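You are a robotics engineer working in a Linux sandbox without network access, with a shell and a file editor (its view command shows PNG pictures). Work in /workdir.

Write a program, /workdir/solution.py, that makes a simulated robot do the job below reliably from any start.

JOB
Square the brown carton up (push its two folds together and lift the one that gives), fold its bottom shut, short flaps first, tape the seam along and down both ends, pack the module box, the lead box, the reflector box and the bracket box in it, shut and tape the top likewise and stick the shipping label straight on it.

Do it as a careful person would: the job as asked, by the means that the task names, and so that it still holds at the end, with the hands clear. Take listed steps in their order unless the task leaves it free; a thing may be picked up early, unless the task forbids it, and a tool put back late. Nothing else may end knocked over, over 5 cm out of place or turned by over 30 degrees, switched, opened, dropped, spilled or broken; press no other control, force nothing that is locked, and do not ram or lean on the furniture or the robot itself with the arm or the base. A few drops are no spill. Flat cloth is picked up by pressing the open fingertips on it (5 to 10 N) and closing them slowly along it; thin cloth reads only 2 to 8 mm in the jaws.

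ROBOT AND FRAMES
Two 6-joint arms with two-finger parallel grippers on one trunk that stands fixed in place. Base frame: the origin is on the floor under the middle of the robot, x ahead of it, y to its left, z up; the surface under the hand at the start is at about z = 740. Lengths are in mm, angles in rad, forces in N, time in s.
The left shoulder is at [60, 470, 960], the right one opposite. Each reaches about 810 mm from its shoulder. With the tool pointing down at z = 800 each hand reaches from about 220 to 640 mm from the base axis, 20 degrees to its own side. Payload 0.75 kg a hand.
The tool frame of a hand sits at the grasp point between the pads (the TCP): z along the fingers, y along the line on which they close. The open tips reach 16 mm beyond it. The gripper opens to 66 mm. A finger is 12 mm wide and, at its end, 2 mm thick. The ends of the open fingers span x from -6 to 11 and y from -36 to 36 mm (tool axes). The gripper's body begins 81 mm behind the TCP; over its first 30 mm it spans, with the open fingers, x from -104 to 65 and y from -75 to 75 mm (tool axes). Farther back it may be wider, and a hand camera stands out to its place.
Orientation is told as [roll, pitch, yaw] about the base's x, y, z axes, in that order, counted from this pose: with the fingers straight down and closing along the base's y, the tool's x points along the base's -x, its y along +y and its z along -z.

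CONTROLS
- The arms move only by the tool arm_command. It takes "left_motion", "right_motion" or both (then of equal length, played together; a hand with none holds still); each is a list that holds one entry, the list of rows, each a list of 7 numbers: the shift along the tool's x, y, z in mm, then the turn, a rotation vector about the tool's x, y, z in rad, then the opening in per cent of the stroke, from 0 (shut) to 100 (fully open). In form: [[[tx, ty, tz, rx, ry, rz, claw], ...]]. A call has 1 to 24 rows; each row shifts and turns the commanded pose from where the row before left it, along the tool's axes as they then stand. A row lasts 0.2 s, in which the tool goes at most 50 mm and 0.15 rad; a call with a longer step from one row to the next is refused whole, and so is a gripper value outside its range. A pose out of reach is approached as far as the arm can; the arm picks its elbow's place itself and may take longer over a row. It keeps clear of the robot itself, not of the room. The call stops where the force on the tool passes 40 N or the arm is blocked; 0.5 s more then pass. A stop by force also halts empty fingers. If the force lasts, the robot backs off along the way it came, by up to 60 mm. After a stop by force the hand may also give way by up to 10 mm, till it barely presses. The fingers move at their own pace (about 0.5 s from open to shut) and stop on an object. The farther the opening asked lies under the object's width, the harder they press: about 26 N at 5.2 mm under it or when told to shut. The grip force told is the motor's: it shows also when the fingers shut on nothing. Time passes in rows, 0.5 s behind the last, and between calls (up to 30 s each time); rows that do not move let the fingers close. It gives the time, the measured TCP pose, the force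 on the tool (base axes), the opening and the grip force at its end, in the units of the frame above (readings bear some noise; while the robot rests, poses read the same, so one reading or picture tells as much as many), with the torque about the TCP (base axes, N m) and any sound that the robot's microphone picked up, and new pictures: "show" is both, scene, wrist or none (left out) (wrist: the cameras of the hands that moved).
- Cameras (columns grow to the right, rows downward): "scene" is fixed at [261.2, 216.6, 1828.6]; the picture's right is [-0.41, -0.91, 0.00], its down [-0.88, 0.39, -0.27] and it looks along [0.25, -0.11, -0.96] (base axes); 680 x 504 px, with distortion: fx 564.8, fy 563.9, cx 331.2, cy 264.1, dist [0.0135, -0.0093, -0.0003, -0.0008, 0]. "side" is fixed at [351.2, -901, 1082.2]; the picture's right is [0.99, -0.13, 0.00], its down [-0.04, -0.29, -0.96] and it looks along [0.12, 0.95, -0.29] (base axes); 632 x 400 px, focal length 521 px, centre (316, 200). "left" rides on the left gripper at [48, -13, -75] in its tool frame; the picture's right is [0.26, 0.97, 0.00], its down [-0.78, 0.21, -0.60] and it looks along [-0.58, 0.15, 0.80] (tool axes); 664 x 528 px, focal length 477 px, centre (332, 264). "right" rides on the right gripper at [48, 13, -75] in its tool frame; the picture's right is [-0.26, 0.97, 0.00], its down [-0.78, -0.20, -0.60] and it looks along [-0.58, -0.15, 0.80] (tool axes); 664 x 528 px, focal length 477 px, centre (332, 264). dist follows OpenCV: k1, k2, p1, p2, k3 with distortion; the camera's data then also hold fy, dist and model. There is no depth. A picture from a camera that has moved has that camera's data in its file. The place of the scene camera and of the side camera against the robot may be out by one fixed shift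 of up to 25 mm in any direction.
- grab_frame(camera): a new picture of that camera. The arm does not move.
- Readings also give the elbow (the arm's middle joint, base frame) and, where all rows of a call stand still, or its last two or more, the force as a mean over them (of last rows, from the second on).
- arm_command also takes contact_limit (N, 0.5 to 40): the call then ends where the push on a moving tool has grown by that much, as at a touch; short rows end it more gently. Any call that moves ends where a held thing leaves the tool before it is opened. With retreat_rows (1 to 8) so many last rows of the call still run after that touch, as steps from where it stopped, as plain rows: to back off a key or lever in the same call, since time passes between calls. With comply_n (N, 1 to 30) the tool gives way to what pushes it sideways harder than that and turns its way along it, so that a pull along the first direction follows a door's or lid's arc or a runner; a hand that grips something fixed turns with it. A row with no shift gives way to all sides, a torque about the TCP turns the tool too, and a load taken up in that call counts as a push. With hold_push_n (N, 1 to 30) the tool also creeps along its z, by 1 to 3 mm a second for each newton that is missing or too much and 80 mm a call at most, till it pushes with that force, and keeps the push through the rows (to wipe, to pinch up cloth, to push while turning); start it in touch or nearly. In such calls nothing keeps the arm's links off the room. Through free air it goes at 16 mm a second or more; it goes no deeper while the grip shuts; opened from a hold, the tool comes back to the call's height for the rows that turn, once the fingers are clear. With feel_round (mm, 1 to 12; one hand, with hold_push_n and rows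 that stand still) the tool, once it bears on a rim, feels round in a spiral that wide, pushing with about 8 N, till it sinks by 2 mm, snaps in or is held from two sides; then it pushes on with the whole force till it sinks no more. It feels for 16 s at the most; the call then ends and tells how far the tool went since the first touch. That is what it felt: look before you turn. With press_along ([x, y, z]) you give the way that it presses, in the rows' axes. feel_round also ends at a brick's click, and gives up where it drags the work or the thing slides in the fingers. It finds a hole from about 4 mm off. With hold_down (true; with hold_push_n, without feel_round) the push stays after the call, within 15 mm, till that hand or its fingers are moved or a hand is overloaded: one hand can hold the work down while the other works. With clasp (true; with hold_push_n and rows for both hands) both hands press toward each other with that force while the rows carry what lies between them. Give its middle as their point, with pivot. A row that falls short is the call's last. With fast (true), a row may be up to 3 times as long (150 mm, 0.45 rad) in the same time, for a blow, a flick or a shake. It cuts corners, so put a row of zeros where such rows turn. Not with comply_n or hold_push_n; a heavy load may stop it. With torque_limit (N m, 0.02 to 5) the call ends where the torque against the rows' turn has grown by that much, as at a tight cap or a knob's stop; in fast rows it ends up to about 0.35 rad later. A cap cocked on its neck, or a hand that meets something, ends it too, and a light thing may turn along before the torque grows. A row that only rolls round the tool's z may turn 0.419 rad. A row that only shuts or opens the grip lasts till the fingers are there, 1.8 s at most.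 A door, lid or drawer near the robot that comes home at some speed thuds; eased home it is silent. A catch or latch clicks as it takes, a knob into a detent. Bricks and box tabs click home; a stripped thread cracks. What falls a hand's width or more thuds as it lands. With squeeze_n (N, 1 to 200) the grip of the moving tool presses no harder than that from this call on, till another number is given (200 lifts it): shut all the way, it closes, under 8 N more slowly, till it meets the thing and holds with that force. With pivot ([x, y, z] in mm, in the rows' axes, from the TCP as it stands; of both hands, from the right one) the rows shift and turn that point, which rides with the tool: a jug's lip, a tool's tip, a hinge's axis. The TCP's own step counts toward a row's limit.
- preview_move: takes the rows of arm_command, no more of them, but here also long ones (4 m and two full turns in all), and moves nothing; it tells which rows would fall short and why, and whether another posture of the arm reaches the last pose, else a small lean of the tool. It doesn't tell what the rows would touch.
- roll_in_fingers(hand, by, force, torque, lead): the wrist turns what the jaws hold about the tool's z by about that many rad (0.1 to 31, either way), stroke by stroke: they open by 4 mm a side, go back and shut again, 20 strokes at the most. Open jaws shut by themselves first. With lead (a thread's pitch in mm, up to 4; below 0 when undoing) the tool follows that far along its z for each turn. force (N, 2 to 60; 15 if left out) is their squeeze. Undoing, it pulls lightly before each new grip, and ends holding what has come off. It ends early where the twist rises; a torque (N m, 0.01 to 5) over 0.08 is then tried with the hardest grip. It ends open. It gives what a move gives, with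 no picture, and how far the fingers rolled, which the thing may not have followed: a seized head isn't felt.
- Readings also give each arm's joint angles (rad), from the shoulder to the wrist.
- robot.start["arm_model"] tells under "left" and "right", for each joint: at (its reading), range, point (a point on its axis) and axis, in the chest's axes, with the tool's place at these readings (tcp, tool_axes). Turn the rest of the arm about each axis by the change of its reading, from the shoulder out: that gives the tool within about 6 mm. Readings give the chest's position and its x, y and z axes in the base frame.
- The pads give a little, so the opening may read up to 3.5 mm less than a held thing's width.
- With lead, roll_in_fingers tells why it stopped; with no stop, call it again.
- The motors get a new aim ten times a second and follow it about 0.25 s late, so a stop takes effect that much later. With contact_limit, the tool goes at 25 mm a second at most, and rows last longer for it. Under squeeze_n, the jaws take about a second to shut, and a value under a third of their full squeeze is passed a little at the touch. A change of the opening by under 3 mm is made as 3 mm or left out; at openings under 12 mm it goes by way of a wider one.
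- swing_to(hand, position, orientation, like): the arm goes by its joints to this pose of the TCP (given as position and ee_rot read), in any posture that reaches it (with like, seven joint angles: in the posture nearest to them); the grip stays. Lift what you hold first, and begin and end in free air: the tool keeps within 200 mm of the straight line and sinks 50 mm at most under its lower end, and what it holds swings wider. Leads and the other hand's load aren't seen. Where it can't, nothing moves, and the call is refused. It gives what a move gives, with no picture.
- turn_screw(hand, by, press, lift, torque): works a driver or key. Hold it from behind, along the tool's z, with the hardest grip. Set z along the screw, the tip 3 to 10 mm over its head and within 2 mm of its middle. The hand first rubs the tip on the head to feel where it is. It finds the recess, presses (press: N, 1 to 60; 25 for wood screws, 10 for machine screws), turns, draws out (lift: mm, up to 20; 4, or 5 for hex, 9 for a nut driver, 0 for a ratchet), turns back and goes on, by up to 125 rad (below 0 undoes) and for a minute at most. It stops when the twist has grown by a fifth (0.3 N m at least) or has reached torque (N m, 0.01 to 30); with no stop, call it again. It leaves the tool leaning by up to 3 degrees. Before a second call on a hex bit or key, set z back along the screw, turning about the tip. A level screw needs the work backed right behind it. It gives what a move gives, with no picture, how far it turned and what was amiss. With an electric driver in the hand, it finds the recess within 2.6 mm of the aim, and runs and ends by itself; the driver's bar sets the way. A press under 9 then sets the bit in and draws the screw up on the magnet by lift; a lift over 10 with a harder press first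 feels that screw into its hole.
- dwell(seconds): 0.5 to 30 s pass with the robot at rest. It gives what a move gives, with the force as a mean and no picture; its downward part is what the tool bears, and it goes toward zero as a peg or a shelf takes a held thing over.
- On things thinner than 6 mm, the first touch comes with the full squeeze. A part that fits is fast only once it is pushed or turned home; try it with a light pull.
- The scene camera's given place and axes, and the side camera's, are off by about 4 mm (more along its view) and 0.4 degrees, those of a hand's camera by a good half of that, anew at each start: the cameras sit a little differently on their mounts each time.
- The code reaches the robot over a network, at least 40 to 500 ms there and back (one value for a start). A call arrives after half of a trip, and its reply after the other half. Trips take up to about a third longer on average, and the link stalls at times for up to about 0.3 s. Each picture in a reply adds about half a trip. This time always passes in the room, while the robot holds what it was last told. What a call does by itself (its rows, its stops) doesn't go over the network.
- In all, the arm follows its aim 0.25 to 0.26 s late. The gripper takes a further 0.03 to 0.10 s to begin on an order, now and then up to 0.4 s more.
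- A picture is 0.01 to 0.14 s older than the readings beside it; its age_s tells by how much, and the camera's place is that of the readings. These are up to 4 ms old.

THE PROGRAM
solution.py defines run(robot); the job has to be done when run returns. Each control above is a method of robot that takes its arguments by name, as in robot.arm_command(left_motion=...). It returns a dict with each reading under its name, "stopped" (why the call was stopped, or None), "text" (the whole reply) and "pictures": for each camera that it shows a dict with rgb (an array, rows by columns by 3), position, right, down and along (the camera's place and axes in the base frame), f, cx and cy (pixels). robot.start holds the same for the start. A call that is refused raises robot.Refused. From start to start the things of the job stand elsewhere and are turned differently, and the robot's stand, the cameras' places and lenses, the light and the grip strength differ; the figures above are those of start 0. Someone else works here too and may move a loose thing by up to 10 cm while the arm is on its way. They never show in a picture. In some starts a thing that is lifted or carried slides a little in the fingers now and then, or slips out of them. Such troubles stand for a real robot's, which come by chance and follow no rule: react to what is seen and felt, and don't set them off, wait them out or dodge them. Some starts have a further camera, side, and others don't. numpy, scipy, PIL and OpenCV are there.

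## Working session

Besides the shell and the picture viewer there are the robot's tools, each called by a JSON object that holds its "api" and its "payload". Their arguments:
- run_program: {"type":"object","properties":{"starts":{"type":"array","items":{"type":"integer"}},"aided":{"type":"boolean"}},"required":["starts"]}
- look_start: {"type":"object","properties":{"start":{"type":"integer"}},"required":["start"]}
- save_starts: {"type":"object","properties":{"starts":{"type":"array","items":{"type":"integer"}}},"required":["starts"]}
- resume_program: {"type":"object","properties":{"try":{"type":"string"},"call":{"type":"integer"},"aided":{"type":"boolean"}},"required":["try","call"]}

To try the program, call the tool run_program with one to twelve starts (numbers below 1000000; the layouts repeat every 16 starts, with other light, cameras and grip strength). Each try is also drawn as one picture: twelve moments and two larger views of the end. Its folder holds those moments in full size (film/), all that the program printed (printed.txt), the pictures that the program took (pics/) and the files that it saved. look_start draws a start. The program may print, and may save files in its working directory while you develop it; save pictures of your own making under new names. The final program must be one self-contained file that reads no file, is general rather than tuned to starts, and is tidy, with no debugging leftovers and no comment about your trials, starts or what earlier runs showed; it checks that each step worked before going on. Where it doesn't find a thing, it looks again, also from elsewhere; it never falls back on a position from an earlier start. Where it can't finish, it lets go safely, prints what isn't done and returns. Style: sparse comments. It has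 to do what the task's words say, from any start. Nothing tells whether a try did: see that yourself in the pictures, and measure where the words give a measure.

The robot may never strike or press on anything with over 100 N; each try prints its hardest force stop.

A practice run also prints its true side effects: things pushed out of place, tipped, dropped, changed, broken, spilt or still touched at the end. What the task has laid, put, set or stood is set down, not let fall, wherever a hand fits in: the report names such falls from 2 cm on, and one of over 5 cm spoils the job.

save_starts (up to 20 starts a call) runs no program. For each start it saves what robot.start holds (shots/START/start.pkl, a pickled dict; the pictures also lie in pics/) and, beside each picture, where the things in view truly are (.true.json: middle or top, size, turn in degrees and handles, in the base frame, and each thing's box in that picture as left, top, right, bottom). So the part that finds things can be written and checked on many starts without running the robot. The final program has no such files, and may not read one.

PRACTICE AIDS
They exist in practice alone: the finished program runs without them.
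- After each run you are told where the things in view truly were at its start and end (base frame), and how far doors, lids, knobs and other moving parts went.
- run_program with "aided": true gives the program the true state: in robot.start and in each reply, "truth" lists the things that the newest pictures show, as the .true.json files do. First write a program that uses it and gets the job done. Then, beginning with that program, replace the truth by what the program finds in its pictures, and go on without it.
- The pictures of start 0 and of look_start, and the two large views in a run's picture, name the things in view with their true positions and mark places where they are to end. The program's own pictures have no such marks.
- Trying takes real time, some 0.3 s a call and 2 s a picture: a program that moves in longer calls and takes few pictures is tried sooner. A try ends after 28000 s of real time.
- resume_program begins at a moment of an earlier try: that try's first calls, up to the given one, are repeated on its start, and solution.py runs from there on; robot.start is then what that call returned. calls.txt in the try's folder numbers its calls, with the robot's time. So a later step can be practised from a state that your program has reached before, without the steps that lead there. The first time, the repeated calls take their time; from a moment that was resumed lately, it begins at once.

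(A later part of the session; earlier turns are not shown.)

```bash
cd /workdir; cat src/f_square.py src/g_flaps.py
```

```text
# ---------------------------------------------------------------- squaring up

PIN_Y = -15.0


def lower_finger(azimuth, tilt, up, opening):
    """Axes and lower fingertip of a leaning hand that has one finger above the other."""
    return tool_axes(lean(azimuth, tilt), up * EZ), vec(3, -up * max(opening / 2 + 1.3, 2.25), 16)


def held_at(frame, point, finger):
    return frame @ tip_at(point, *finger)


def tip_of(arm, frame, finger):
    return apply(inv(frame) @ arm.place(), finger[1])


def feel_table(rig, frame, spots):
    """The heights at which fingertips read when they rest on the table; spots: {arm: (x, y, finger)}."""
    for z, step in ((8, 12), (-3, 3)):
        rig.play({arm: line(arm.goal(), held_at(frame, (x, y, z), finger), step) for arm, (x, y, finger) in spots.items()})
    rig.play({arm: [arm.goal()] * 2 for arm in spots},
             loads={arm: [[(4 * EZ, spot[2][1])]] * 2 for arm, spot in spots.items()})
    heights = [tip_of(arm, frame, spot[2])[2] for arm, spot in spots.items()]
    check(np.abs(heights).max() < 6.5, "a fingertip has not come down on the table")
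    return heights


def right_fold(angle):
    return vec(0, -LENGTH / 2 - WIDTH * np.cos(rad(angle)), WIDTH * np.sin(rad(angle)))


def under_fold(x, angle):
    """Where a fingertip bears on the lower wall, just inside the right fold."""
    slope = rad(max(angle, 42))
    return np.maximum(right_fold(angle) + (x, 13 * np.cos(slope), -13 * np.sin(slope)), (-np.inf, -np.inf, 0))


def plan_fold_grip(job, arm, frames):
    y = LENGTH / 2 if arm.side > 0 else right_fold(job.carton.angle)[1]
    options = []
    for x in (-30, -60, 0, 30, -90):
        for tilt in (14, 5, 24):
            for up in (1, -1):
                finger = lower_finger(-90 * arm.side, tilt, up, 0)
                spots = [(frames[0], 14, 70), (frames[0], 14, 0), (frames[1], 10, 0), (frames[1], 10, 70)]
                poses = [held_at(F, (x, y + arm.side * out, z), finger) for F, out, z in spots]
                options.append((abs(x + 30) / 60 + abs(tilt - 14) / 30, poses[:2] + line(*poses[1:3]) + poses[3:], (x, y, finger)))
    return choose(arm, options, SHUT_HAND, job.solids(), 12)


def plan_pin(job, F):
    options = []
    for azimuth in (0, -10):
        for up in (1, -1):
            steep, flat = (lower_finger(azimuth, tilt, up, 0) for tilt in (30, 47))
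            poses = [held_at(F, (x, PIN_Y, z), finger) for x, z, finger in
                     ((-138, 50, steep), (-138, 0, steep), (-123, 4, flat), (-140, 20, flat))]
            options.append((-azimuth / 10 - up / 4, poses, (steep, flat)))
    return choose(job.rig.left, options, SHUT_HAND, job.solids(), 10)


def plan_lift(job, F):
    options = []
    for x in (-105, -85):
        for azimuth in (90, 75, 60):
            for tilt in (42, 36):
                for up in (1, -1):
                    finger = lower_finger(azimuth, tilt, up, STROKE)
                    spots = [(x, -268, 70), (x, -268, 0)] + [under_fold(x, a) for a in (2, 20, 45, 70, 90, 112)]
                    cost = (x + 105) / 30 + (90 - azimuth) / 40 + (42 - tilt) / 12 - up / 10
                    options.append((cost, [held_at(F, spot, finger) for spot in spots], (x, finger)))
    return choose(job.rig.right, options, OPEN_HAND, job.solids(), 12)


def plan_stand(job, lying):
    """The left hand's way from the pinch on the upper flap till the carton stands on its top flaps."""
    F = lying.place
    standing = lying.but(place=F @ planar(-40, -40, -np.pi / 2, 0), lying=False)
    first, last = (carton.frame() @ pose((0, 0, RIM_X + z)) for carton, z in ((lying, 0), (standing, 2)))
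    way = [shifted(blend(first, last, t), (20 * np.sin(np.pi * t) ** 0.5 + 45 * np.sin(np.pi * t)) * EZ)
           for t in np.linspace(0, 1, 13)[2:-1]] + [last]
    rim = apply(lying.flap(0, 0), (0, 0, FLAP - 20))
    options = []
    for azimuth in (-30, -20, -40, -10):
        for shift in (20, 50, -10):
            for up in (1, -1):
                pinch = pose(rim + shift * F[:3, 1], F[:3, :3] @ tool_axes(lean(azimuth, 90), up * EZ))
                pitched = nudged(pinch, np.r_[0, 0, 0, F[:3, 1] * rad(12)])
                poses = [pitched @ pose((0, 0, -50)), pitched] + [T @ inv(first) @ pinch for T in way]
                poses.append(poses[-1] @ pose((0, 0, -50)))
                options.append((abs(azimuth + 30) / 40 + abs(shift - 20) / 60, poses, poses))
    return standing, *choose(job.rig.left, options, OPEN_HAND, job.solids() + [TOP])


def plan_flat_place(job):
    """Where the flat carton has to lie for both hands to open it and stand it up."""
    here = job.carton.place
    rim = inv(here) @ job.carton.bulk().T
    points = apply(rim, block(*[(-half, half) for half in job.carton.bulk().size / 2], 18))
    least = min(8.0, room([here], points, job.solids()) - 2)
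    options = [(0.0, here)] if 455 < here[0, 3] < 482 and abs(heading(here)) < rad(4) else []
    for x in (468, 456, 478):
        for y in here[1, 3] + np.arange(-90, 91, 15):
            for yaw in (0, 6, -6):
                F = planar(x, y, rad(yaw))
                spare = room([F], points, job.solids())
                if spare > least and room(line(here, F, 15, 0.05), points, job.solids()) > least:
                    cost = abs(x - 468) / 30 + abs(y - 60) / 100 + abs(yaw) / 8 + 2 * max(0, 1 - spare / 35) ** 2
                    options.append((cost + 0.1, F))
    for _, F in sorted(options, key=lambda option: option[0])[:25]:
        try:
            plan_pin(job, F), plan_lift(job, F), plan_stand(job, job.carton.but(place=F, angle=46))
            return F, F is not here and [plan_fold_grip(job, arm, (here, F)) for arm in job.rig.arms]
        except Failed:
            continue
    raise Failed("there is no room to open the carton")


def slide_flat(job):
    """Takes the flat carton between the fingertips by its two folds and slides it to where it is opened."""
    rig = job.rig
    job.survey(free=("angle",))
    if job.carton.angle < 6:
        job.survey(job.carton.but(angle=2.0))
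    here = job.carton.place
    target, plans = plan_flat_place(job)
    if not plans:
        return
    grips = {arm: grip for arm, (grip, _) in zip(rig.arms, plans)}
    for arm, (_, posture) in zip(rig.arms, plans):
        job.go(arm, posture, 0)
    job.glance()
    heights = feel_table(rig, here, {arm: (x, y + 14 * arm.side, finger) for arm, (x, y, finger) in grips.items()})

    def both(F, out, up):
        return {arm: held_at(F, (x, y + arm.side * out, z + up), finger)
                for (arm, (x, y, finger)), z in zip(grips.items(), heights)}

    def go(F, out, up, step):
        rig.play({arm: line(arm.goal(), T, step) for arm, T in both(F, out, up).items()})

    go(here, 14, 1, 3)
    go(here, -2, 1, 3)
    job.carton.place = target
    rig.play({arm: [both(F, -2, 1)[arm] for F in line(here, target, 6, 0.025)] for arm in rig.arms})
    go(target, 10, 1, 4)
    go(target, 10, 70, 15)


def pin_flap(rig, F, finger, table):
    """Presses the left fingertips on the strip of the lower flap that stands out under the upper one."""
    arm = rig.left
    for x in (-123.5, -122, -125, -120.5):
        rig.move(arm, held_at(F, (-138, PIN_Y, table + 8), finger), held_at(F, (-135, PIN_Y, table + 6), finger), step=4)
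        rig.settle(arm, within=0.8)
        rig.move(arm, held_at(F, (x - 1.5, PIN_Y, table + 5.5), finger), step=2)
        rig.move(arm, held_at(F, (x, PIN_Y, table + 2), finger), step=1.5)
        arm.load = [(14 * EZ, finger[1])]
        rig.play({arm: [arm.goal()] * 2})
        if 1.3 < tip_of(arm, F, finger)[2] - table < 5.2:
            return x
        arm.load = []
        rig.move(arm, shifted(arm.goal(), 12 * EZ), step=4)
    raise Failed("the fingertips do not get onto the lower flap")


def lift_fold(job):
    """Holds the lower wall down, lifts the right fold and pushes it toward the left one till the creases give."""
    rig = job.rig
    left, right = rig.arms
    seen = job.sight_carton(job.overlook(left, apply(job.carton.place, (-60, -50, 0))), [job.carton])
    check(seen and apart(seen.place, job.carton.place)[0] < 25, "the flat carton is not where it was slid")
    job.carton, F = seen, seen.place
    (steep, flat), pin_posture = plan_pin(job, F)
    (x, finger), lift_posture = plan_lift(job, F)
    job.go(left, pin_posture, 0)
    job.go(right, lift_posture, STROKE)
    job.glance()
    pin_table, table = feel_table(rig, F, {left: (-138, PIN_Y, steep), right: (x, -268, finger)})
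    pinned = pin_flap(rig, F, steep, pin_table)

    def lift(*angles):
        rig.play({right: [held_at(F, under_fold(x, a) + table * EZ, finger) for a in angles]})

    def leave(angles):
        if len(angles):
            lift(*angles)
        rig.move(right, shifted(right.goal(), F[:3, :3] @ (0, -45, 0)), shifted(right.goal(), F[:3, :3] @ (0, -60, 90)), step=15)

    def unpin():
        left.load = []
        rig.move(left, shifted(left.goal(), 8 * EZ), step=4)
        rig.move(left, *(shifted(left.goal(), F[:3, :3] @ d) for d in ((-15, 0, 6), (-28, 0, 30), (-28, 0, 120))), step=12)

    rig.move(right, held_at(F, (x, -266, table + 0.5), finger), held_at(F, under_fold(x, 2) + table * EZ, finger), step=2)
    lift(*range(3, 13))
    left.load = [(11 * EZ, steep[1])]
    rig.move(left, held_at(F, (pinned + 1, PIN_Y, pin_table + 2), flat), step=2, turn=0.03)
    lift(*range(13, 25))
    seen = job.sight_carton(rig.look(right), [job.carton.but(angle=22.0)], ("angle",), wide=False)
    if not (seen and seen.angle > 16 and apart(seen.place, F)[0] < 12):
        lift(*range(22, 1, -2))
        rig.move(right, held_at(F, (x, -268, table + 2), finger), held_at(F, (x, -268, 70), finger), step=8)
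        unpin()
        raise Failed("the fold has not given")
    job.carton.angle = 46.0
    lift(*range(26, 113, 3), *range(106, 62, -6))
    unpin()
    leave(range(60, 35, -5))


def open_flat(job):
    job.survey(job.carton, job.carton.but(angle=2.0), job.carton.but(angle=40.0), free=("angle",))
    if job.carton.angle < 35:
        slide_flat(job)
        lift_fold(job)
        job.survey(free=("angle",))
        check(job.carton.angle > 35, "the carton has fallen flat again")


def stand_up(job):
    """Pinches the upper flap and stands the carton on its top flaps."""
    rig, arm = job.rig, job.rig.left
    if job.carton.lying:
        standing, poses, posture = plan_stand(job, job.carton)
        expected = [standing.but(angle=57.0), job.carton]
        job.go(arm, posture, STROKE)
        job.glance()
        rig.move(arm, poses[1], step=15)
        try:
            check(rig.grip(arm, 0) < 12, "the fingers have not met the flap")
            rig.move(arm, *poses[2:-1], step=15, turn=0.08)
            job.carton = expected[0]
        finally:
            rig.grip(arm, 50)
            rig.move(arm, arm.goal() @ pose((0, 0, -50)))
            job.survey(*expected, free=("angle",))
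    check(not job.carton.lying, "the carton does not stand")


def diagonal_of(angle):
    """The azimuth of the diagonal through the folds, against the seam."""
    return azimuth_of(Carton(None, angle=angle).corner(0))


def squeeze(job, far):
    """Takes the standing carton's two folds between open fingers and pushes them together to this angle."""
    rig, carton = job.rig, job.carton
    middle, first = carton.place[:2, 3], carton.angle
    diagonal = (np.degrees(heading(carton.place)) + diagonal_of(first)) % 180
    goal = vec(max(400.0, job.edge + 100), middle[1])

    def state(angle, t):
        yaw = diagonal + t * (103 - diagonal) - diagonal_of(angle)
        return carton.but(place=planar(*(middle + t * (goal - middle)), rad(yaw)), angle=angle)

    def hand(arm, angle, t, out, tilt, roll):
        now, half = state(angle, t), rad(angle / 2)
        inward = 180 + angle / 2
        depth = 20 / np.tan(half) - CARD_THICK / np.sin(half) - 2.5 - out
        point = now.corner(0) + depth * lean(inward, 90) + 160 * EZ
        return now.place @ pose(R=rot_z(np.pi * (arm.side < 0))) @ tip_at(point, stance(inward, tilt, roll))

    closing = [(first, 0, out) for out in range(42, -1, -7)]
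    pushing = [(first + t * (far - first), t, 0) for t in np.linspace(0, 1, 22)[1:]] + [(far, 1, 0)] * 2
    easing = [(angle, 1, 0) for angle in np.arange(far - 4, 80, -4)] + [(82, 1, 20), (82, 1, 45)]
    holds = {}
    for arm in rig.arms:
        keys = [(first, 0, 50)] + pushing[::4] + easing[-1:]
        options = [(abs(tilt - 65) / 20 + (roll == 0) / 4, [hand(arm, *key, tilt, roll) for key in keys], (tilt, roll))
                   for tilt in (65, 55) for roll in (180, 0)]
        holds[arm], posture = choose(arm, options, OPEN_HAND, job.solids())
        job.go(arm, posture, 40)
    job.glance()
    job.carton = state(90.0, 1)
    rig.play({arm: [hand(arm, *step, *holds[arm]) for step in closing + pushing + easing] for arm in rig.arms})


def make_square(job):
    """Over-bends the creases, further each time, till the carton stays square."""
    far = 125.0
    job.survey(job.carton, job.carton.but(angle=60.0), free=("angle",))
    for _ in range(4):
        if job.carton.angle > 88:
            break
        squeeze(job, far)
        job.survey(free=("angle",))
        far = min(134.0, far + 90.5 - job.carton.angle)
    check(abs(job.carton.angle - 90) < 6, "the carton does not stay square")


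# ---------------------------------------------------------------- flaps, and turning the carton

SHORT, LONG = (1, 3), (0, 2)
HAND_BUT_TIPS = np.vstack([BODY, finger_points(0, 25)])


def sides_for(rig, carton, pair):
    """Gives each arm the one of two opposite sides that lies toward it."""
    return dict(zip(rig.arms, sorted(pair, key=lambda k: -carton.wall(k)[1, 3])))


def choose_pair(job, options, points, solids, enough=20.0):
    """Chooses for both arms from options(arm), so that the hands also keep clear of each other."""
    for first in (job.rig.right, job.rig.left):
        second = job.rig.other(first)
        try:
            (poses, tag), posture = choose(first, [(c, P, (P, tag)) for c, P, tag in options(first)], points, solids, enough)
            moving = [hand_solids(T, 0) for T in poses]
            return {first: (tag, posture), second: choose(second, options(second), points, solids, enough, moving)}
        except Failed:
            continue
    raise Failed("the two hands find no way to get there together")


def on_flap(carton, k, fold, grasp, out=0.0):
    """Shut fingertips on the outer face of a flap. grasp: the hand's turn from square on, its tilt, its closing line."""
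    turn, tilt, across = grasp
    wall, flap = carton.wall(k), carton.flap(k, fold)
    tilt = np.interp(fold, [-35, 0, 90, 140], [tilt + 15, tilt, tilt, 12 + abs(turn) / 5])
    R = wall[:3, :3] @ tool_axes(lean(turn, tilt), across)
    return touch(apply(flap, (-CARD_THICK / 2, 0, np.interp(fold, [90, 140], [56, 51]))), -flap[:3, 0], R, out)


def fold_reached(carton, k, arm):
    x, _, z = apply(inv(carton.flap(k, 0)) @ arm.place(), TIP)
    return np.degrees(np.arctan2(x, z)) + 4


def fold_flaps(job, pair, far, seconds):
    """Pushes two opposite flaps in to `far` degrees at once and holds them there, so that the creases set."""
    rig, carton = job.rig, job.carton
    sides = sides_for(rig, carton, pair)
    first = min(carton.long if pair == LONG else carton.short, 0.0) - 4
    beside = carton.panels(20, LONG) * (pair == SHORT)

    def options(arm):
        found = []
        for turn in (0, 25, -25, 50, -50):
            for tilt in (32, 45):
                for across in (EX, -EX, EY, -EY):
                    grasp = (turn, tilt, across)
                    poses = [on_flap(carton, sides[arm], first, grasp, 25)]
                    poses += [on_flap(carton, sides[arm], fold, grasp) for fold in np.linspace(first, far, 7)]
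                    found.append((abs(turn) / 50 + (pair == LONG) * (abs(across[0]) + (45 - tilt) / 40), poses, grasp))
        return found

    plans = choose_pair(job, options, HAND_BUT_TIPS, job.solids() + beside + carton.panels()[::2], 14)
    for arm, (_, posture) in plans.items():
        job.go(arm, posture, 0)
    job.glance()

    def push(steps, forces):
        rig.play({arm: [on_flap(carton, k, fold, plans[arm][0], out) for fold, out, _ in steps] for arm, k in sides.items()},
                 loads={arm: [[(-carton.flap(k, fold)[:3, 0] * forces[arm] * share, TIP)] for fold, _, share in steps]
                        for arm, k in sides.items()})

    forces = dict.fromkeys(rig.arms, 6.0 if pair == LONG else 4.0)
    push([(first, out, 0) for out in (18, 12, 6, 2)], forces)
    for begin, end in zip((first, 36, 70), (36, 70, far)):
        push([(fold, 0, np.interp(fold, [first + 4, first + 30], [0, 1])) for fold in np.linspace(begin, end, 3 + int((end - begin) / 5))], forces)
        more = dict(forces)
        for _ in range(5):
            behind = [arm for arm, k in sides.items() if fold_reached(carton, k, arm) < end - (4 if end == far else 12)]
            if not behind:
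                break
            more.update({arm: more[arm] + 3 for arm in behind})
            push([(end, 0, 1)] * 2, more)
    reached = min(fold_reached(carton, k, arm) for arm, k in sides.items())
    rig.wait(seconds)
    rest = 88.0 if pair == SHORT else 52.0
    push([(fold, 0, 0) for fold in np.arange(far - 3, rest - 30, -6)] + [(rest - 30, 15, 0), (rest - 30, 35, 0)], forces)
    check(reached > far - 14, "the flaps do not go down")
    job.carton = carton.but(**{"short" if pair == SHORT else "long": rest})


def fold_short_flaps(job):
    job.survey()
    fold_flaps(job, SHORT, 138.0 if job.carton.level == BOTTOM_UP else 135.0, 180)


def fold_long_flaps(job):
    job.survey()
    fold_flaps(job, LONG, 91.0, 120)


def spread_flaps(job):
    """Bends the long top flaps outward, to let a hand in."""
    rig = job.rig
    job.survey(free=("long",))
    carton = job.carton
    sides = sides_for(rig, carton, LONG)

    def hand(arm, fold, out, up, grasp):
        flap = carton.flap(sides[arm], fold)
        R = carton.wall(sides[arm])[:3, :3] @ tool_axes(lean(*grasp), -EY)
        return shifted(touch(apply(flap, (CARD_THICK / 2, 0, 60)), flap[:3, 0], R, out), up * EZ)

    first = min(carton.long, 0.0)
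    steps = [(first, 17, up) for up in (50, 36, 24, 12, 0)] + [(first, out, 0) for out in (13, 9)]
    steps += [(fold, np.interp(fold, [-30, 0], [0, 7]), 0) for fold in np.linspace(first - 4, -64, 16)]
    steps += [(fold, 3, 0) for fold in (-60, -52, -44, -36, -28)] + [(-22, 8, up) for up in (10, 30, 50)]
    plans = choose_pair(job, lambda arm: [(abs(turn) / 60 + tilt / 30, [hand(arm, *step, (turn, tilt)) for step in steps[::4]], (turn, tilt))
                                          for turn in (0, 50, -50) for tilt in (10, 16, 22)], SHUT_HAND, job.solids(), 12)
    for arm, (_, posture) in plans.items():
        job.go(arm, posture, 0)
    job.glance()
    job.carton = carton.but(long=-30.0)
    rig.play({arm: [hand(arm, *step, plans[arm][0]) for step in steps] for arm in rig.arms},
             loads={arm: [[(carton.flap(k, fold)[:3, 0] * np.interp(n, [7, 11, 22, 23], [0, 5, 5, 0]), TIP)]
                          for n, (fold, _, _) in enumerate(steps)] for arm, k in sides.items()})
    job.survey(free=("long",))
    check(job.carton.long < -18, "the top flaps do not stay spread")


def sweep_room(job, places):
    """The least room that the carton's walls have at these places."""
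    corners = [job.carton.corner(k) for k in range(5)]
    rim = np.vstack([np.linspace(a, b, 12) for a, b in zip(corners, corners[1:])])
    return room(places, np.vstack([rim + z * EZ for z in (10, 70)]), job.solids()) - CARD_THICK


def swivel(job, target):
    """Takes the carton between the fingertips and turns and shifts it on the table."""
    rig, carton = job.rig, job.carton
    here = carton.place
    turn = wrap(heading(target) - heading(here), np.pi)
    turn -= np.pi * (turn > rad(60))

    def placed(t):
        return carton.but(place=planar(*blend(here, target, t)[:2, 3], heading(here) + t * turn))

    check(sweep_room(job, [placed(t).place for t in np.linspace(0, 1, 12)]) > 0, "there is no room to turn the carton")
    sides = sides_for(rig, placed(0.5), SHORT if abs(np.sin(heading(placed(0.5).place))) > 0.7 else LONG)

    def hand(arm, t, out, grasp):
        first, last, tilt, roll = grasp
        wall = placed(t).wall(sides[arm])
        R = wall[:3, :3] @ stance(first + t * (last - first), tilt, roll)
        return touch(apply(wall, (-CARD_THICK / 2, 0, carton.level - 30)), -wall[:3, 0], R, out)

    keys = [(0, 35)] + [(t, 0) for t in np.linspace(0, 1, 5)] + [(1, 35)]
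    grasps = [(a, b, tilt, roll) for a in (-40, -20, 0, 20, 40) for b in (-40, -20, 0, 20, 40)
              for tilt in (58, 42) for roll in (0, 180)]
    plans = choose_pair(job, lambda arm: [((abs(g[0]) + abs(g[1]) + 58 - g[2]) / 90, [hand(arm, *key, g) for key in keys], g)
                                          for g in grasps], SHUT_HAND, job.solids())
    for arm, (_, posture) in plans.items():
        job.go(arm, posture, 0)
    job.glance()
    job.carton = placed(1)
    steps = [(0, out) for out in (27, 19, 12, 7, 3, 0, -2, -4, -5)]
    steps += [(t, -5) for t in np.linspace(0, 1, 6 + int(abs(turn) * 9 + apart(here, target)[0] / 12))]
    steps += [(1, out) for out in (-5, 0, 5, 15, 25, 35)]
    rig.play({arm: [hand(arm, *step, plans[arm][0]) for step in steps] for arm in rig.arms})


def turn_over(job, target):
    """Clasps the carton by its long walls, lifts it, turns it end over end and sets it down at the target."""
    rig, carton = job.rig, job.carton
    first = carton.place @ pose((0, 0, RIM_X), rot_z(np.pi * (np.cos(heading(carton.place)) < 0)))
    last = target @ pose((0, 0, UPRIGHT - HEIGHT / 2 - 1))
    x = np.clip(first[0, 3], 390, job.board[0, 3] - 150)
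    aloft = planar(x, (first[1, 3] + last[1, 3]) / 2, 0, TABLE + 215)

    def way(sense):
        """Poses of the carton's middle, with the hands' tilt from the horizontal as a share."""
        flip = pose(R=rot_y(sense * np.pi))
        rising = through([first, shifted(first, 45 * EZ), aloft], 10, 0.06)
        sinking = through([aloft, shifted(last, 95 * EZ), shifted(last, 15 * EZ)], 10, 0.06) + line(shifted(last, 15 * EZ), last, 4)
        return ([(first, 1.0)] + list(zip(rising, np.linspace(1, 0, len(rising))))
                + [(aloft @ pose(R=rot_y(sense * a)), 0.0) for a in np.linspace(0, np.pi, 32)[1:]]
                + [(T @ flip, -share) for T, share in zip(sinking, np.minimum(np.linspace(0, 1.6, len(sinking)), 1))])

    def hand(arm, T, share, out, roll):
        R = stance(-90 * arm.side, 90 - (20 if share > 0 else 38) * share, roll)
        return T @ touch(arm.side * (WIDTH / 2 + CARD_THICK) * EY, arm.side * EY, R, out)

    def steps(sense):
        carry = way(sense)
        return ([(*carry[0], out) for out in (30, 22, 14, 8, 3, 0, -2, -4)] + [(*step, -4) for step in carry]
                + [(*carry[-1], out) for out in (-4, -4, 0, 6, 16, 30)])

    plans = {}
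    for sense in (1, -1):
        keys = steps(sense)[::5] + steps(sense)[-1:]
        try:
            plans[sense] = {arm: choose(arm, [(0, [hand(arm, *key, roll) for key in keys], roll) for roll in (0, 180)],
                                        OPEN_HAND, job.solids() + [TOP]) for arm in rig.arms}
        except Failed:
            continue
    check(plans, "the hands cannot turn the carton over")
    sense, plan = next(iter(plans.items()))
    for arm, (_, posture) in plan.items():
        job.go(arm, posture, 56)
    job.glance()
    path = steps(sense)
    job.carton = Carton(target, UPRIGHT, 180 - carton.angle)
    rig.play({arm: [hand(arm, *step, plan[arm][0]) for step in path] for arm in rig.arms},
             loads={arm: [[(T[:3, 1] * arm.side * 6 * (out < -3), TIP)] for T, _, out in path] for arm in rig.arms})
```

```bash
cd /workdir; cat tmp/common.py tmp/e31.py tmp/e34.py tmp/lib.py tmp/t8.py; ls tmp
```

```text
class J:
    def solids(self): return self.S
def corner_pose(centre, psi, th, side, out, w=40, z=160, tilt=65):
    t = rad(th); A = vec(-75 * np.sin(t), 110 + 75 * np.cos(t), 0); az = th / 2 - 90
    b = vec(np.cos(rad(az)), np.sin(rad(az)), 0)
    p = A + b * (w / 2 / np.tan(t / 2) - 3.4 / np.sin(t / 2) - 2.5 - out) + z * EZ
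    U = planar(*centre, rad(psi) + (0 if side > 0 else np.pi))
    return fingertip(U, p, lean(az, tilt), np.cross(b, EZ))
def flap_pose(U, side, a, out=0, r=56, tilt=32, up=1, half=111.7, z=173):
    t = rad(a); p = vec(0, half - r * np.sin(t) + (1.7 + out) * np.cos(t), z + r * np.cos(t) + (1.7 + out) * np.sin(t))
    R = tool_axes(lean(-90, tilt), up * EY)
    return held_at(U @ pose(R=rot_z(0 if side > 0 else np.pi)), p, (R, vec(3, 0, 16) + R.T @ vec(0, -np.cos(t), -np.sin(t)) * (0, 2.2, 0)))
def push_pose(U, inward, half, z, a, R, out=0, r=56, along=0):
    """Shut tips on the outer face of the flap that folds toward azimuth `inward` (in U)."""
    W = U @ pose(R=rot_z(rad(inward))); t = rad(a)
    n = W[:3, :3] @ vec(-np.cos(t), 0, np.sin(t))
    p = apply(W, (-half + r * np.sin(t), along, z + r * np.cos(t))) + n * (1.7 + out + np.abs(n @ R)[:2] @ (6, 2.25))
    return pose(p - R @ TIP, R)
def axes_for(az, tilt, roll):
    d = lean(az, tilt)
    return tool_axes(d, np.cross(EZ, vec(np.cos(rad(az)), np.sin(rad(az)), 0))) @ rot_z(rad(roll))
def gun_truth(job, tag=''):
    """expected (rigid grip) against true gun"""
    t = RIG.robot.truth.get('red tape gun')
    if not t: print(tag, 'gun unseen'); return
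    E = RIG.right.place() @ inv(job.hold); c = vec(*t['centre']) + job.off
    out = f"{tag} [{RIG.robot.n}] gun c(in expected) {apply(inv(E), c)} tilt {t['tilt']} exp {np.degrees(np.arccos(E[2, 2])):.0f}"
    if t.get('handles'):
        h = apply(inv(E), vec(*t['handles'][0]) + job.off); d = apply(inv(E), c) - h
        out += f" droop {np.degrees(np.arctan2(-d[2], d[0])):.1f} pry {np.degrees(np.arctan2(d[1], d[0])) - 10.3:.1f}"
    print(out, 'w', RIG.right.width)
def use_axes(phi, pitch): return rot_z(rad(phi)) @ rot_x(np.pi / 2) @ rot_z(-rad(pitch))
_a = np.linspace(0, 2 * np.pi, 24, endpoint=False); _c = np.column_stack([np.cos(_a), np.sin(_a), 0 * _a])
GUN_POINTS = np.vstack([ROLLER + 12 * _c + (0, 0, z) for z in (-29, 26)] + [ROLL + 53 * _c + (0, 0, z) for z in (-26, 24)] + [block((-153, -24), (-29, -7), (-17, 17), 40)])
def gun_at(job, s, z, pitch, y=0):
    return job.U @ pose((s, y, z), use_axes(0, pitch)) @ pose(-ROLLER) @ job.hold
def roller_at(job): return apply(inv(job.U) @ RIG.right.place() @ inv(job.hold), ROLLER)
def straddle(job, s, a, R, level=177, out=0, r=56):
    t = rad(a); Rw = job.U[:3, :3] @ R
    p = apply(job.U, (s, 0, level + r * np.cos(t) + 1.7 * np.sin(t) + out + 6 * abs(Rw[2, 0])))
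    return pose(p - Rw @ TIP, Rw), 100 / 66 * min(66, 2 * (76.7 - r * np.sin(t) + 1.7 * np.cos(t)))
def raise_path(G, hold, phi, pitch):
    N = ROLLER + (0, 0, -29); A = pose(apply(G, N), G[:3, :3]); B = pose(A[:3, 3], use_axes(phi, pitch))
    def at(t):
        T = blend(A, B, t) @ pose(-N)
        return shifted(T, (TABLE - apply(T, GUN_POINTS)[:, 2].min() - 2 * min(1, 10 * t) + 300 * max(0, t - 0.55)) * EZ) @ hold
    return [at(t) for t in np.linspace(0, 1, 33)]
def peek(job, arm, target, dist=260, solids=(), azs=range(0, 360, 15), els=(35, 50, 65)):
    opts = []
    for az in azs:
        for el in els:
            for spin in (0, 90, 180, 270):
                T = aim_camera(arm, target - dist * lean(az, 90 - el), target, rad(az + spin + 1))
                opts.append((abs(el - els[0]) / 50 + list(azs).index(az) / 20, [T], None))
    job.rig.grip(arm, 66)
    travel(job.rig, arm, choose(arm, opts, HAND_POINTS, [*solids, TOP])[1], solids); job.rig.call('dwell', seconds=0.5)
    return job.rig.look(arm)
def swivel(job, U, V, level):
    rig = job.rig; plans = {}; other = ()
    a0, a1 = np.degrees(heading(U)), np.degrees(heading(U) + wrap(heading(V) - heading(U)))
    def at(arm, t, out, d0, d1, roll, up=0):
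        F = blend(U, V, t); n = F[:3, 0] * -arm.side
        R = stance(a0 + t * (a1 - a0) + 90 - 90 * arm.side + d0 + t * (d1 - d0), 58, roll)
        return touch(F[:3, 3] + n * 113.4 + (level - 30 + up) * EZ, n, R, out)
    for arm in rig.arms[::-1]:
        def path(*k): return [at(arm, 0, 40, *k)] + [at(arm, t, 0, *k) for t in np.linspace(0, 1, 6)] + [at(arm, 1, 40, *k)]
        opts = [((abs(d0) + abs(d1)) / 90, path(d0, d1, roll), (d0, d1, roll)) for d0 in (-40, -20, 0, 20, 40) for d1 in (-50, -40, -20, 0, 20, 40) for roll in (0, 180)]
        plans[arm], q = choose(arm, opts, SHUT_POINTS, job.solids()); print(arm.name, plans[arm])
        rig.grip(arm, 0); travel(rig, arm, q, job.solids() + [Solid(U @ pose((0, 0, 127)), (230, 160, 254))])
    def go(steps): rig.play({a: [at(a, t, out, *plans[a]) for t, out in steps] for a in rig.arms})
    go([(0, o) for o in (30, 20, 12, 7, 3, 0, -2, -4, -5)])
    go([(t, -5) for t in np.linspace(0, 1, 22)[1:]] + [(1, -5)])
    go([(1, o) for o in (0, 5, 15, 28, 40)])
def run(robot):
    global RIG
    robot = Counted(robot); job = restore(robot, '046_start13/ck_long.pkl'); RIG = rig = job.rig
    L, R = rig.left, rig.right; U = job.U
    inw = {L: 0, R: 180}; Rs = dict(zip(rig.arms, job.Rs))
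    def fold(path): rig.play({a: [push_pose(U, inw[a], 76.7, 177, t, Rs[a], out) for t, out in path] for a in rig.arms})
    fold([(95, 0)]); [rig.call('dwell', seconds=30) for _ in range(3)]
    fold([(t, 0) for t in range(90, 20, -8)] + [(20, 20)])
    U = U @ pose(R=rot_z(-np.pi / 2)); V = planar(395, -10, rad(-28))
    swivel(job, U, V, 177); C, th = state('turned')
    U = job.U = V if 'Fake' in str(type(robot._r)) else planar(*(C[:2, 3] + job.off[:2]), np.arctan2(-C[0, 1], C[1, 1]) - np.pi / 2 + rad(th - 90) * 0)
    tube = [Solid(U @ pose((0, 0, 115)), (230, 160, 230))]
    G = job.gun = pose(vec(454, -310, 769) + job.off)
    job.S = [s for s in job.S if np.linalg.norm(s.T[:2, 3] - apply(G, (0, -20, 0))[:2]) > 150 or abs(s.T[2, 3] - 769) > 2]
    rig.grip(R, 50); job.hold = job.hold0 = pose((-39, -18, -3), stance(0, 0, 180))
    P = raise_path(G, job.hold, -20, 70); travel(rig, R, posture_for(R, [shifted(P[0], 80 * EZ)] + P)[1], job.S + gun_solids(G) + tube)
    rig.move(R, P[0], step=12); rig.settle(R); rig.grip(R, 0); rig.loads['right'] = [(-3 * EZ, TIP)]; rig.play({R: P}); snap('side'); gun_truth(job, 'up')
    job.hold = inv(pose((4.5, -2, 1.5), rot_y(rad(1.5)))) @ job.hold
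    opts = [(r / 900, [straddle(job, -75, a, stance(az, 35, r), out=o)[0] for a, o in ((50, 30), (90, 0))], stance(az, 35, r)) for r in (0, 180) for az in (0,)]
    Rl, q = choose(L, opts, HAND_POINTS, job.S)
    rig.grip(L, 66); travel(rig, L, q, job.S + tube)
    steps = [(50, o) for o in (20, 10, 0)] + [(a, 0) for a in range(53, 91, 3)] + [(90, 0)] * 2
    P = [straddle(job, -75, a, Rl, out=o) for a, o in steps]
    rig.play({L: [p for p, _ in P]}, {L: [c for _, c in P]}, {L: [[(np.interp(a, [53, 90], [0, 14]) * EZ, TIP)] for a, _ in steps]}); rig.loads['left'] = [(14 * EZ, TIP)]
    rig.loads['right'] = [(-3.5 * EZ, apply(inv(job.hold), (15, 0, 0)))]
    E, Z = 113.4, 178.7
    path = [gun_at(job, 150, 118, 120), gun_at(job, 125, 118, 120), gun_at(job, 125, 190, 110), gun_at(job, 0, 190, 85), gun_at(job, -125, 190, 38), gun_at(job, -125, 115, 38), gun_at(job, -125, 115, 70)]
    sp, q = posture_for(R, through(path)); print('spare', sp)
    travel(rig, R, q, job.S + tube, [apply(inv(job.hold), GUN_POINTS)]); rig.settle(R); state('held', ('side',)); gun_truth(job, 'before')
    tip = apply(inv(job.hold), ROLLER)
    def lay(steps, f=6):
        P = [gun_at(job, s + 10 * np.cos(rad(a)), z + 10 * np.sin(rad(a)), p) for s, z, a, p in steps]
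        rig.play({R: P}, loads={R: [[(U[:3, :3] @ vec(np.cos(rad(a)), 0, np.sin(rad(a))) * f, tip)] for s, z, a, p in steps]})
    def tell(tag): print(tag, roller_at(job), 'lag', apart(R.told, R.forward(R.q))[0].round(), robot.last['right_contact_force'], robot.last['right_ft_torque'])
    rig.move(R, gun_at(job, 126, 122, 120), step=5); lay([(E, 122, 0, 120)], 3); lay([(E, 122, 0, 120)] * 2); tell('touch')
    lay([(E, z, 0, 120) for z in np.linspace(127, Z - 6, 8)]); tell('wall'); snap('side'); gun_truth(job)
    lay([(E, Z, a, p) for a, p in ((0, 116), (20, 112), (45, 106), (70, 100), (90, 95), (90, 90))] + [(s, Z, 90, 85) for s in np.linspace(E - 5, 0, 18)], 5); tell('top')
    rig.loads['left'] = (); rig.move(L, L.goal() @ pose((0, 0, -15)), step=5); rig.move(L, L.goal() @ pose((0, 0, -50)))
    opts = []
    for az in (-90, -75, -60):
        for s in (0, -30):
            Rw = U[:3, :3] @ stance(az, 40, 180); P = [touch(apply(U, (s, 58, Z)), EZ, Rw, o) for o in (50, 0)]
            opts.append(((90 + az) / 60 - s / 100, P, P))
    P, q = choose(L, opts, SHUT_POINTS, job.S); rig.grip(L, 0)
    tube = [Solid(U @ pose((0, 0, 90)), (230, 160, 180))]
    travel(rig, L, q, job.S + tube + gun_solids(R.place() @ inv(job.hold)))
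    rig.move(L, shifted(P[1], 8 * EZ), step=12); rig.move(L, P[1], step=3); press(rig, L, 14 * EZ, TIP)
    lay([(s, Z, 90, p) for s, p in zip(np.linspace(-5, -E, 20), np.linspace(83, 38, 20))], 5); tell('end')
    def push(P, f, point=tip): rig.play({R: P}, loads={R: [[(-U[:3, 0] * f, point)]] * len(P)})
    rig.move(R, gun_at(job, -E - 24, Z + 8, 36), gun_at(job, -E - 20, Z - 10, 36), step=4, turn=0.05)
    push([gun_at(job, -E - 14, Z - 11, 36)], 2); push([gun_at(job, -E - 10, Z - 12, 36)] * 2, 6); tell('in')
    push([gun_at(job, -E - 10, z, 36) for z in np.linspace(Z - 16, Z - 62, 8)], 6); tell('down'); snap('side'); gun_truth(job); state('', ())
    checkpoint(job, 'down')
    for p in (42, 48):
        push([gun_at(job, -E - 10, Z - 62, q) for q in (p - 4, p - 2, p)], 5); tell(p)
    blade = apply(inv(job.hold), BLADE)
    for p in (52, 56, 60, 65, 70):
        push([U @ pose((-E + 1, 0, Z - 37), use_axes(0, q)) @ pose(-BLADE) @ job.hold for q in (p - 2, p)], 4, blade); tell(p)
    snap('side'); gun_truth(job); state('', ())
    for d in (5, 10, 20, 40):
        rig.move(R, U @ pose((-E - d, 0, Z - 37 - d / 2), use_axes(0, 70)) @ pose(-BLADE) @ job.hold, step=6); tell(f'away {d}')
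    snap('side')
    rig.move(R, gun_at(job, -E - 50, Z + 40, 70), step=12); snap('side')
    rig.loads['left'] = (); rig.move(L, shifted(L.goal(), 10 * EZ), step=4); rig.move(L, shifted(L.goal(), 40 * EZ))
    rig.move(R, gun_at(job, 100, Z + 60, 80, -200))
    peek(job, L, apply(U, (-E, 0, 140)), 230, job.S + tube, (-45, -60, -75)); state()
    checkpoint(job, 'cut')
def run(robot):
    global RIG
    robot = Counted(robot); job = restore(robot, '052_start13/ck_edge.pkl'); RIG = rig = job.rig
    L, R = rig.left, rig.right; U = job.U
    tip = apply(inv(job.hold), ROLLER); E, Z = 113.4, 178.7; tube = [Solid(U @ pose((0, 0, 90)), (230, 160, 180))]
    def tell(tag): print(tag, roller_at(job), 'lag', apart(R.told, R.forward(R.q))[0].round(), robot.last['right_contact_force'], robot.last['right_ft_torque'])
    def push(P, f, point=tip): rig.play({R: P}, loads={R: [[(-U[:3, 0] * f, point)]] * len(P)})
    p = 37
    rig.move(R, gun_at(job, -E - 24, Z + 8, p), gun_at(job, -E - 20, Z - 10, p), step=4, turn=0.05)
    push([gun_at(job, -E - 14, Z - 11, p)], 2); push([gun_at(job, -E - 6, Z - 12, p)] * 2, 9); tell('in')
    push([gun_at(job, -E - 4, z, p) for z in np.linspace(Z - 16, Z - 58, 12)], 9); tell('down'); snap('side'); gun_truth(job); state('', ())
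    rig.move(R, gun_at(job, -E - 20, Z - 56, p), step=3); tell('off')
    rig.loads['left'] = (); rig.move(L, shifted(L.goal(), 10 * EZ), step=4); rig.move(L, shifted(L.goal(), 40 * EZ))
    G = gun_solids(R.place() @ inv(job.hold))
    peek(job, L, apply(U, (-E, 0, 140)), 200, job.S + tube + G + arm_solids(R), (-90, -105, -75), (20, 35))
    for k, (s, z, p) in enumerate([(32, 56, 48), (40, 56, 60), (42, 62, 70), (42, 75, 70), (42, 90, 70), (70, 90, 70)]):
        rig.move(R, gun_at(job, -E - s, Z - z, p), step=6); tell(k); rig.look(L)
    state()
import glob
for _f in sorted(glob.glob('/workdir/src/[a-z]_*.py')) + ['/workdir/src/dev.py']: exec(compile(open(_f).read(), _f, 'exec'))
def bgr(a): return np.clip(a, 0, 255).astype(np.uint8)[..., ::-1].copy()
def show(ims, cols, sc=1):
    ims=[cv2.resize(i,None,fx=sc,fy=sc,interpolation=cv2.INTER_AREA) for i in ims]
    H=max(i.shape[0] for i in ims); W=max(i.shape[1] for i in ims)
    ims=[cv2.copyMakeBorder(i,0,H-i.shape[0],0,W-i.shape[1],0) for i in ims]
    while len(ims)%cols: ims.append(np.zeros_like(ims[0]))
    cv2.imwrite('/workdir/tmp/m.png',np.vstack([np.hstack(ims[i:i+cols]) for i in range(0,len(ims),cols)]))
exec(open('/workdir/tmp/lib.py').read())
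T=pickle.load(open('tmp/truth.pkl','rb'))
class FR:
    class Refused(Exception): pass
def setup(s):
    st=pickle.load(open(f'shots/{s}/start.pkl','rb')); r=FR(); r.start=st; rig=Rig(r)
    v=View(st['pictures']['scene']); hsv=cv2.cvtColor(v.flatten(pose((0,0,760)),np.arange(150,600,2.0),np.arange(-300,300,2.0))/255,cv2.COLOR_RGB2HSV)
    card=(hsv[...,0]>20)&(hsv[...,0]<45)&(hsv[...,1]>0.28)&(hsv[...,1]<0.6)&(hsv[...,2]>0.25)
    c=np.median(v.flatten(pose((0,0,760)),np.arange(150,600,2.0),np.arange(-300,300,2.0))[card],0)
    t=T[s]; t=t if isinstance(t,dict) else {o['name']:o for o in t}
    return rig, View(st['pictures']['scene'], vec(170,140,103)/c), t
if __name__=='__main__':
  for s in range(16):
    rig,v,t=setup(s); job=Job(rig); job.sight_fixtures(v)
    mask,_=blobs(v.pale(),6000); hid=job.hidden(v,[])
    def shape(x): return [Solid(planar(*x[:3]) @ pose(R=rot_y(x[5])) @ pose((2,0,x[4]/2)),(4,x[3],x[4]))]
    x=fit_outline(v,mask,hid,shape,np.r_[flat_values(job.board),420,290,0.6],(40,60,.2,40,40,.2))
    print(s,job.edge,flat_values(job.board)*(1,1,57.3),x*(1,1,57.3,1,1,57.3),np.round(agreement(v,shape(x),mask,hid),2), v.T[:3,3])
005_start1.pkl
005_start13.pkl
005_start17.pkl
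a.png
c0.png
c1.png
c10.png
c11.png
c12.png
c13.png
c14.png
c15.png
c16.png
c17.png
c18.png
c19.png
c2.png
c20.png
c21.png
c22.png
c23.png
c24.png
c25.png
c26.png
c27.png
c28.png
c29.png
c3.png
c30.png
c31.png
c32.png
c33.png
c34.png
c35.png
c36.png
c37.png
c38.png
c39.png
c4.png
c40.png
c41.png
c42.png
c43.png
c44.png
c5.png
c6.png
c7.png
c8.png
c9.png
calib1.py
calib2.py
common.py
dry.py
e1.py
e10.py
e11.py
e12.py
e13.py
e14.py
e15.py
e16.py
e17.py
e18.py
e19.py
e2.py
e20.py
e21.py
e22.py
e23.py
e24.py
e25.py
e26.py
e27.py
e28.py
e29.py
e3.py
e30.py
e31.py
e32.py
e33.py
e34.py
e4.py
e5.py
e6.py
e7.py
e8.py
e9.py
fr.py
fr2.py
lib.py
m.png
m.py
mont.png
mont.py
t.py
t1.py
t2.py
t3.py
t4.py
t5.py
t6.py
t7.py
t8.py
t9.py
truecam.py
truth.pkl
```

View /workdir/start0/pics/000_scene.png

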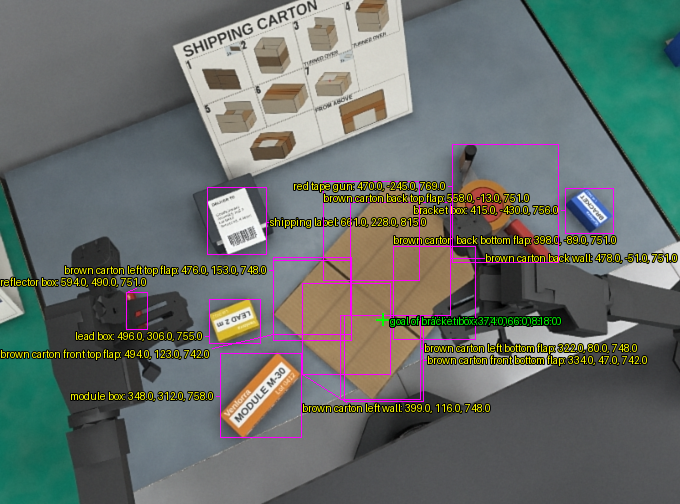

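```bash
cd /workdir; cat tmp/dry.py; python3 - <<'E'
import pickle
T=pickle.load(open('tmp/truth.pkl','rb'))
t=T[0]; t=t if isinstance(t,dict) else {o['name']:o for o in t}
for k,v in t.items(): print(k,{a:b for a,b in v.items() if a not in('name','box')})
E
grep -h "heard" runs/058*/printed.txt | head; tail -5 runs/058*/calls.txt
```

```text
# kinematic dry run of solution.py (no pictures): catches planning errors
import runpy, sys, os, pickle, numpy as np
os.chdir('/tmp')
G = runpy.run_path('/workdir/solution.py'); G = G['run'].__globals__
class Fake:
    class Refused(Exception): pass
    def __init__(s): s.start = pickle.load(open('/workdir/shots/13/start.pkl', 'rb')); s.t = 0
    def reply(s, **k):
        r = dict(time=s.t, stopped=None, text='', pictures={}, truth=[])
        rig = G['RIG']
        for a in rig.arms:
            T = a.forward(a.aim); r[a.name + '_position'] = T[:3, 3]; r[a.name + '_ee_rot'] = G['Rotation'].from_matrix(T[:3, :3] @ G['DOWN']).as_euler('xyz'); r[a.name + '_joint angles'] = np.insert(a.aim, 2, 0); r[a.name + '_gripper_width'] = max(a.claw * .66, float(os.environ.get('W', 0))); r[a.name + '_contact_force'] = r[a.name + '_ft_torque'] = [0, 0, 0]
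        s.t += 1
        return r
    arm_command = swing_to = dwell = grab_frame = reply
for _n in ('locate_flat',):
    if _n in G: G[_n] = lambda rig, arm, frame, *a: frame
G['checkpoint'] = lambda *a: None
G['state'] = lambda *a: (G['planar'](400, 0, -.4), 90)
G['Rig'].look = lambda *a: None
G['keep'] = lambda *a: None
if len(sys.argv) < 2: G['report'] = G['angles'] = lambda *a: None
G['run'](Fake())
print('dry ok')
module box {'centre': [348.0, 312.0, 758.0], 'size': [150.0, 58.0, 36.0], 'yaw': -66.0, 'tilt': 0, 'foot_top_z': [740.0, 776.0]}
brown carton inside {'top': [374.0, 66.0, 818.0], 'size': [208.0, 138.0], 'yaw': -65.0}
lead box {'centre': [496.0, 306.0, 755.0], 'size': [80.0, 55.0, 30.0], 'yaw': 88.0, 'tilt': 0, 'foot_top_z': [740.0, 770.0]}
reflector box {'centre': [594.0, 490.0, 751.0], 'size': [70.0, 52.0, 22.0], 'yaw': -179.0, 'tilt': 0, 'foot_top_z': [740.0, 762.0]}
bracket box {'centre': [415.0, -430.0, 756.0], 'size': [76.0, 44.0, 32.0], 'yaw': 11.0, 'tilt': 0, 'foot_top_z': [740.0, 772.0]}
shipping label {'centre': [661.0, 228.0, 815.0], 'size': [76.0, 114.0, 0.0], 'yaw': -91.0, 'tilt': 0, 'foot_top_z': [814.0, 816.0]}
brown carton front bottom flap {'centre': [334.0, 47.0, 742.0], 'handles': [[292.0, 66.0, 742.0]], 'moves': 'turns', 'axis': [-0.43, 0.9, 0.0], 'pivot': [368.0, 63.0, 742.0], 'now': 0.0, 'shut_open': [90.0, 0.0]}
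brown carton left bottom flap {'centre': [322.0, 80.0, 748.0], 'handles': [[306.0, 46.0, 749.0]], 'moves': 'turns', 'axis': [0.43, -0.9, 0.03], 'pivot': [357.0, 96.0, 748.0], 'now': 0.0, 'shut_open': [90.0, 0.0]}
brown carton back bottom flap {'centre': [398.0, -89.0, 751.0], 'handles': [[386.0, -134.0, 751.0]], 'moves': 'turns', 'axis': [0.43, -0.9, 0.0], 'pivot': [432.0, -72.0, 751.0], 'now': 0.0, 'shut_open': [90.0, 0.0]}
brown carton right bottom flap {'centre': [416.0, -119.0, 744.0], 'handles': [[379.0, -110.0, 744.0]], 'moves': 'turns', 'axis': [-0.43, 0.9, -0.03], 'pivot': [451.0, -103.0, 744.0], 'now': -0.0, 'shut_open': [90.0, 0.0]}
brown carton left wall {'centre': [399.0, 116.0, 748.0], 'moves': 'turns', 'axis': [-0.9, -0.43, 0.0], 'pivot': [431.0, 49.0, 749.0], 'now': 2.0, 'shut_open': [90.0, 0.0]}
brown carton back wall {'centre': [478.0, -51.0, 751.0], 'moves': 'turns', 'axis': [-0.9, -0.43, 0.0], 'pivot': [525.0, -150.0, 749.0], 'now': 178.0, 'shut_open': [90.0, 0.0]}
brown carton left top flap {'centre': [476.0, 153.0, 748.0], 'handles': [[503.0, 165.0, 748.0]], 'moves': 'turns', 'axis': [-0.43, 0.9, -0.03], 'pivot': [441.0, 136.0, 748.0], 'now': 0.0, 'shut_open': [90.0, 0.0]}
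brown carton front top flap {'centre': [494.0, 123.0, 742.0], 'handles': [[521.0, 135.0, 742.0]], 'moves': 'turns', 'axis': [0.43, -0.9, 0.0], 'pivot': [460.0, 106.0, 742.0], 'now': 0.0, 'shut_open': [90.0, 0.0]}
brown carton back top flap {'centre': [558.0, -13.0, 751.0], 'handles': [[585.0, 0.0, 751.0]], 'moves': 'turns', 'axis': [-0.43, 0.9, 0.0], 'pivot': [524.0, -29.0, 751.0], 'now': 0.0, 'shut_open': [90.0, 0.0]}
red tape gun {'centre': [470.0, -245.0, 769.0], 'size': [307.0, 125.0, 58.0], 'yaw': 14.0, 'tilt': 0, 'foot_top_z': [740.0, 798.0], 'handles': [[383.0, -285.0, 769.0]]}
   #320 arm_command: heard: rip
   #321 arm_command: heard: rip
   #342 arm_command: heard: snap
341 619.5 s grab_frame
342 621.2 s arm_command
343 621.3 s grab_frame
344 621.4 s grab_frame
345 621.6 s grab_frame
```

```bash
cd /workdir; cat runs/058*/printed.txt | cut -c1-220; ls runs/058*/pics runs/052*/pics runs/050*/pics runs/048*/pics | head -80
```

```text
   #320 arm_command: heard: rip
in [-107.9    2.4  162.3] lag 49.0 [-3.0, 17.1, -6.9] [0.59, 0.71, 0.02]
   #321 arm_command: heard: rip
down [-104.2    1.4  119.6] lag 19.0 [-4.7, 6.7, -0.8] [0.66, 0.68, 0.03]
 [322] gun c(in expected) [ 2.2 -6.7  0.1] tilt 90 exp 90 droop -1.9 pry -8.2 w 23.7
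 [322] mid [391.    5.8 866.3] axis [   0    0 -100] yaw 46 th 88 bb=90 bt=-1 fb=90 lb=90 rb=90
off [-133.6   -0.6  123.7] lag 19.0 [-0.3, -13.2, -3.7] [0.27, 0.04, -0.16]
0 [-144.3   -0.1  119.8] lag 47.0 [0.5, 14.5, -7.7] [0.24, 0.13, -0.21]
1 [-153.3   -1.3  118.3] lag 46.0 [-0.4, 13.6, -7.0] [0.26, 0.14, -0.21]
2 [-157.1   -0.3  112.7] lag 44.0 [-0.1, 12.7, -6.0] [0.12, 0.22, -0.01]
3 [-158.8    3.2  111.4] lag 8.0 [-0.6, 3.7, 2.5] [0.01, 0.35, 0.11]
4 [-158.4    0.2   90.2] lag 12.0 [-1.4, 2.5, 0.6] [-0.03, 0.37, 0.09]
   #342 arm_command: heard: snap
5 [-184.    -1.1   88.2] lag 21.0 [-0.9, -10.9, -2.3] [0.02, 0.18, 0.17]
 [345] mid [402.9  -5.4 866.3] axis [   0    0 -100] yaw 46 th 88 bb=90 bt=-0 fb=90 ft=1 lb=90 lt=-1
runs/048_start13/pics:
303_side.json
303_side.png
305_side.json
305_side.png
308_side.json
308_side.png
309_right.json
309_right.png
313_side.json
313_side.png
314_right.json
314_right.png
319_side.json
319_side.png
321_side.json
321_side.png
323_side.json
323_side.png
325_side.json
325_side.png
327_side.json
327_side.png
328_right.json
328_right.png
329_scene.json
329_scene.png
331_side.json
331_side.png
333_side.json
333_side.png
335_side.json
335_side.png
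337_side.json
337_side.png
339_side.json
339_side.png
341_side.json
341_side.png

runs/050_start13/pics:
321_side.json
321_side.png
328_right.json
328_right.png
331_side.json
331_side.png
332_right.json
332_right.png
340_scene.json
340_scene.png
341_side.json
341_side.png
346_side.json
346_side.png
347_right.json
347_right.png
349_side.json
349_side.png
351_side.json
351_side.png
354_side.json
354_side.png
355_scene.json
355_scene.png
356_left.json
356_left.png
357_right.json
357_right.png

runs/052_start13/pics:
350_right.json
350_right.png
354_side.json
354_side.png
356_side.json
356_side.png
358_side.json
358_side.png
360_side.json
```

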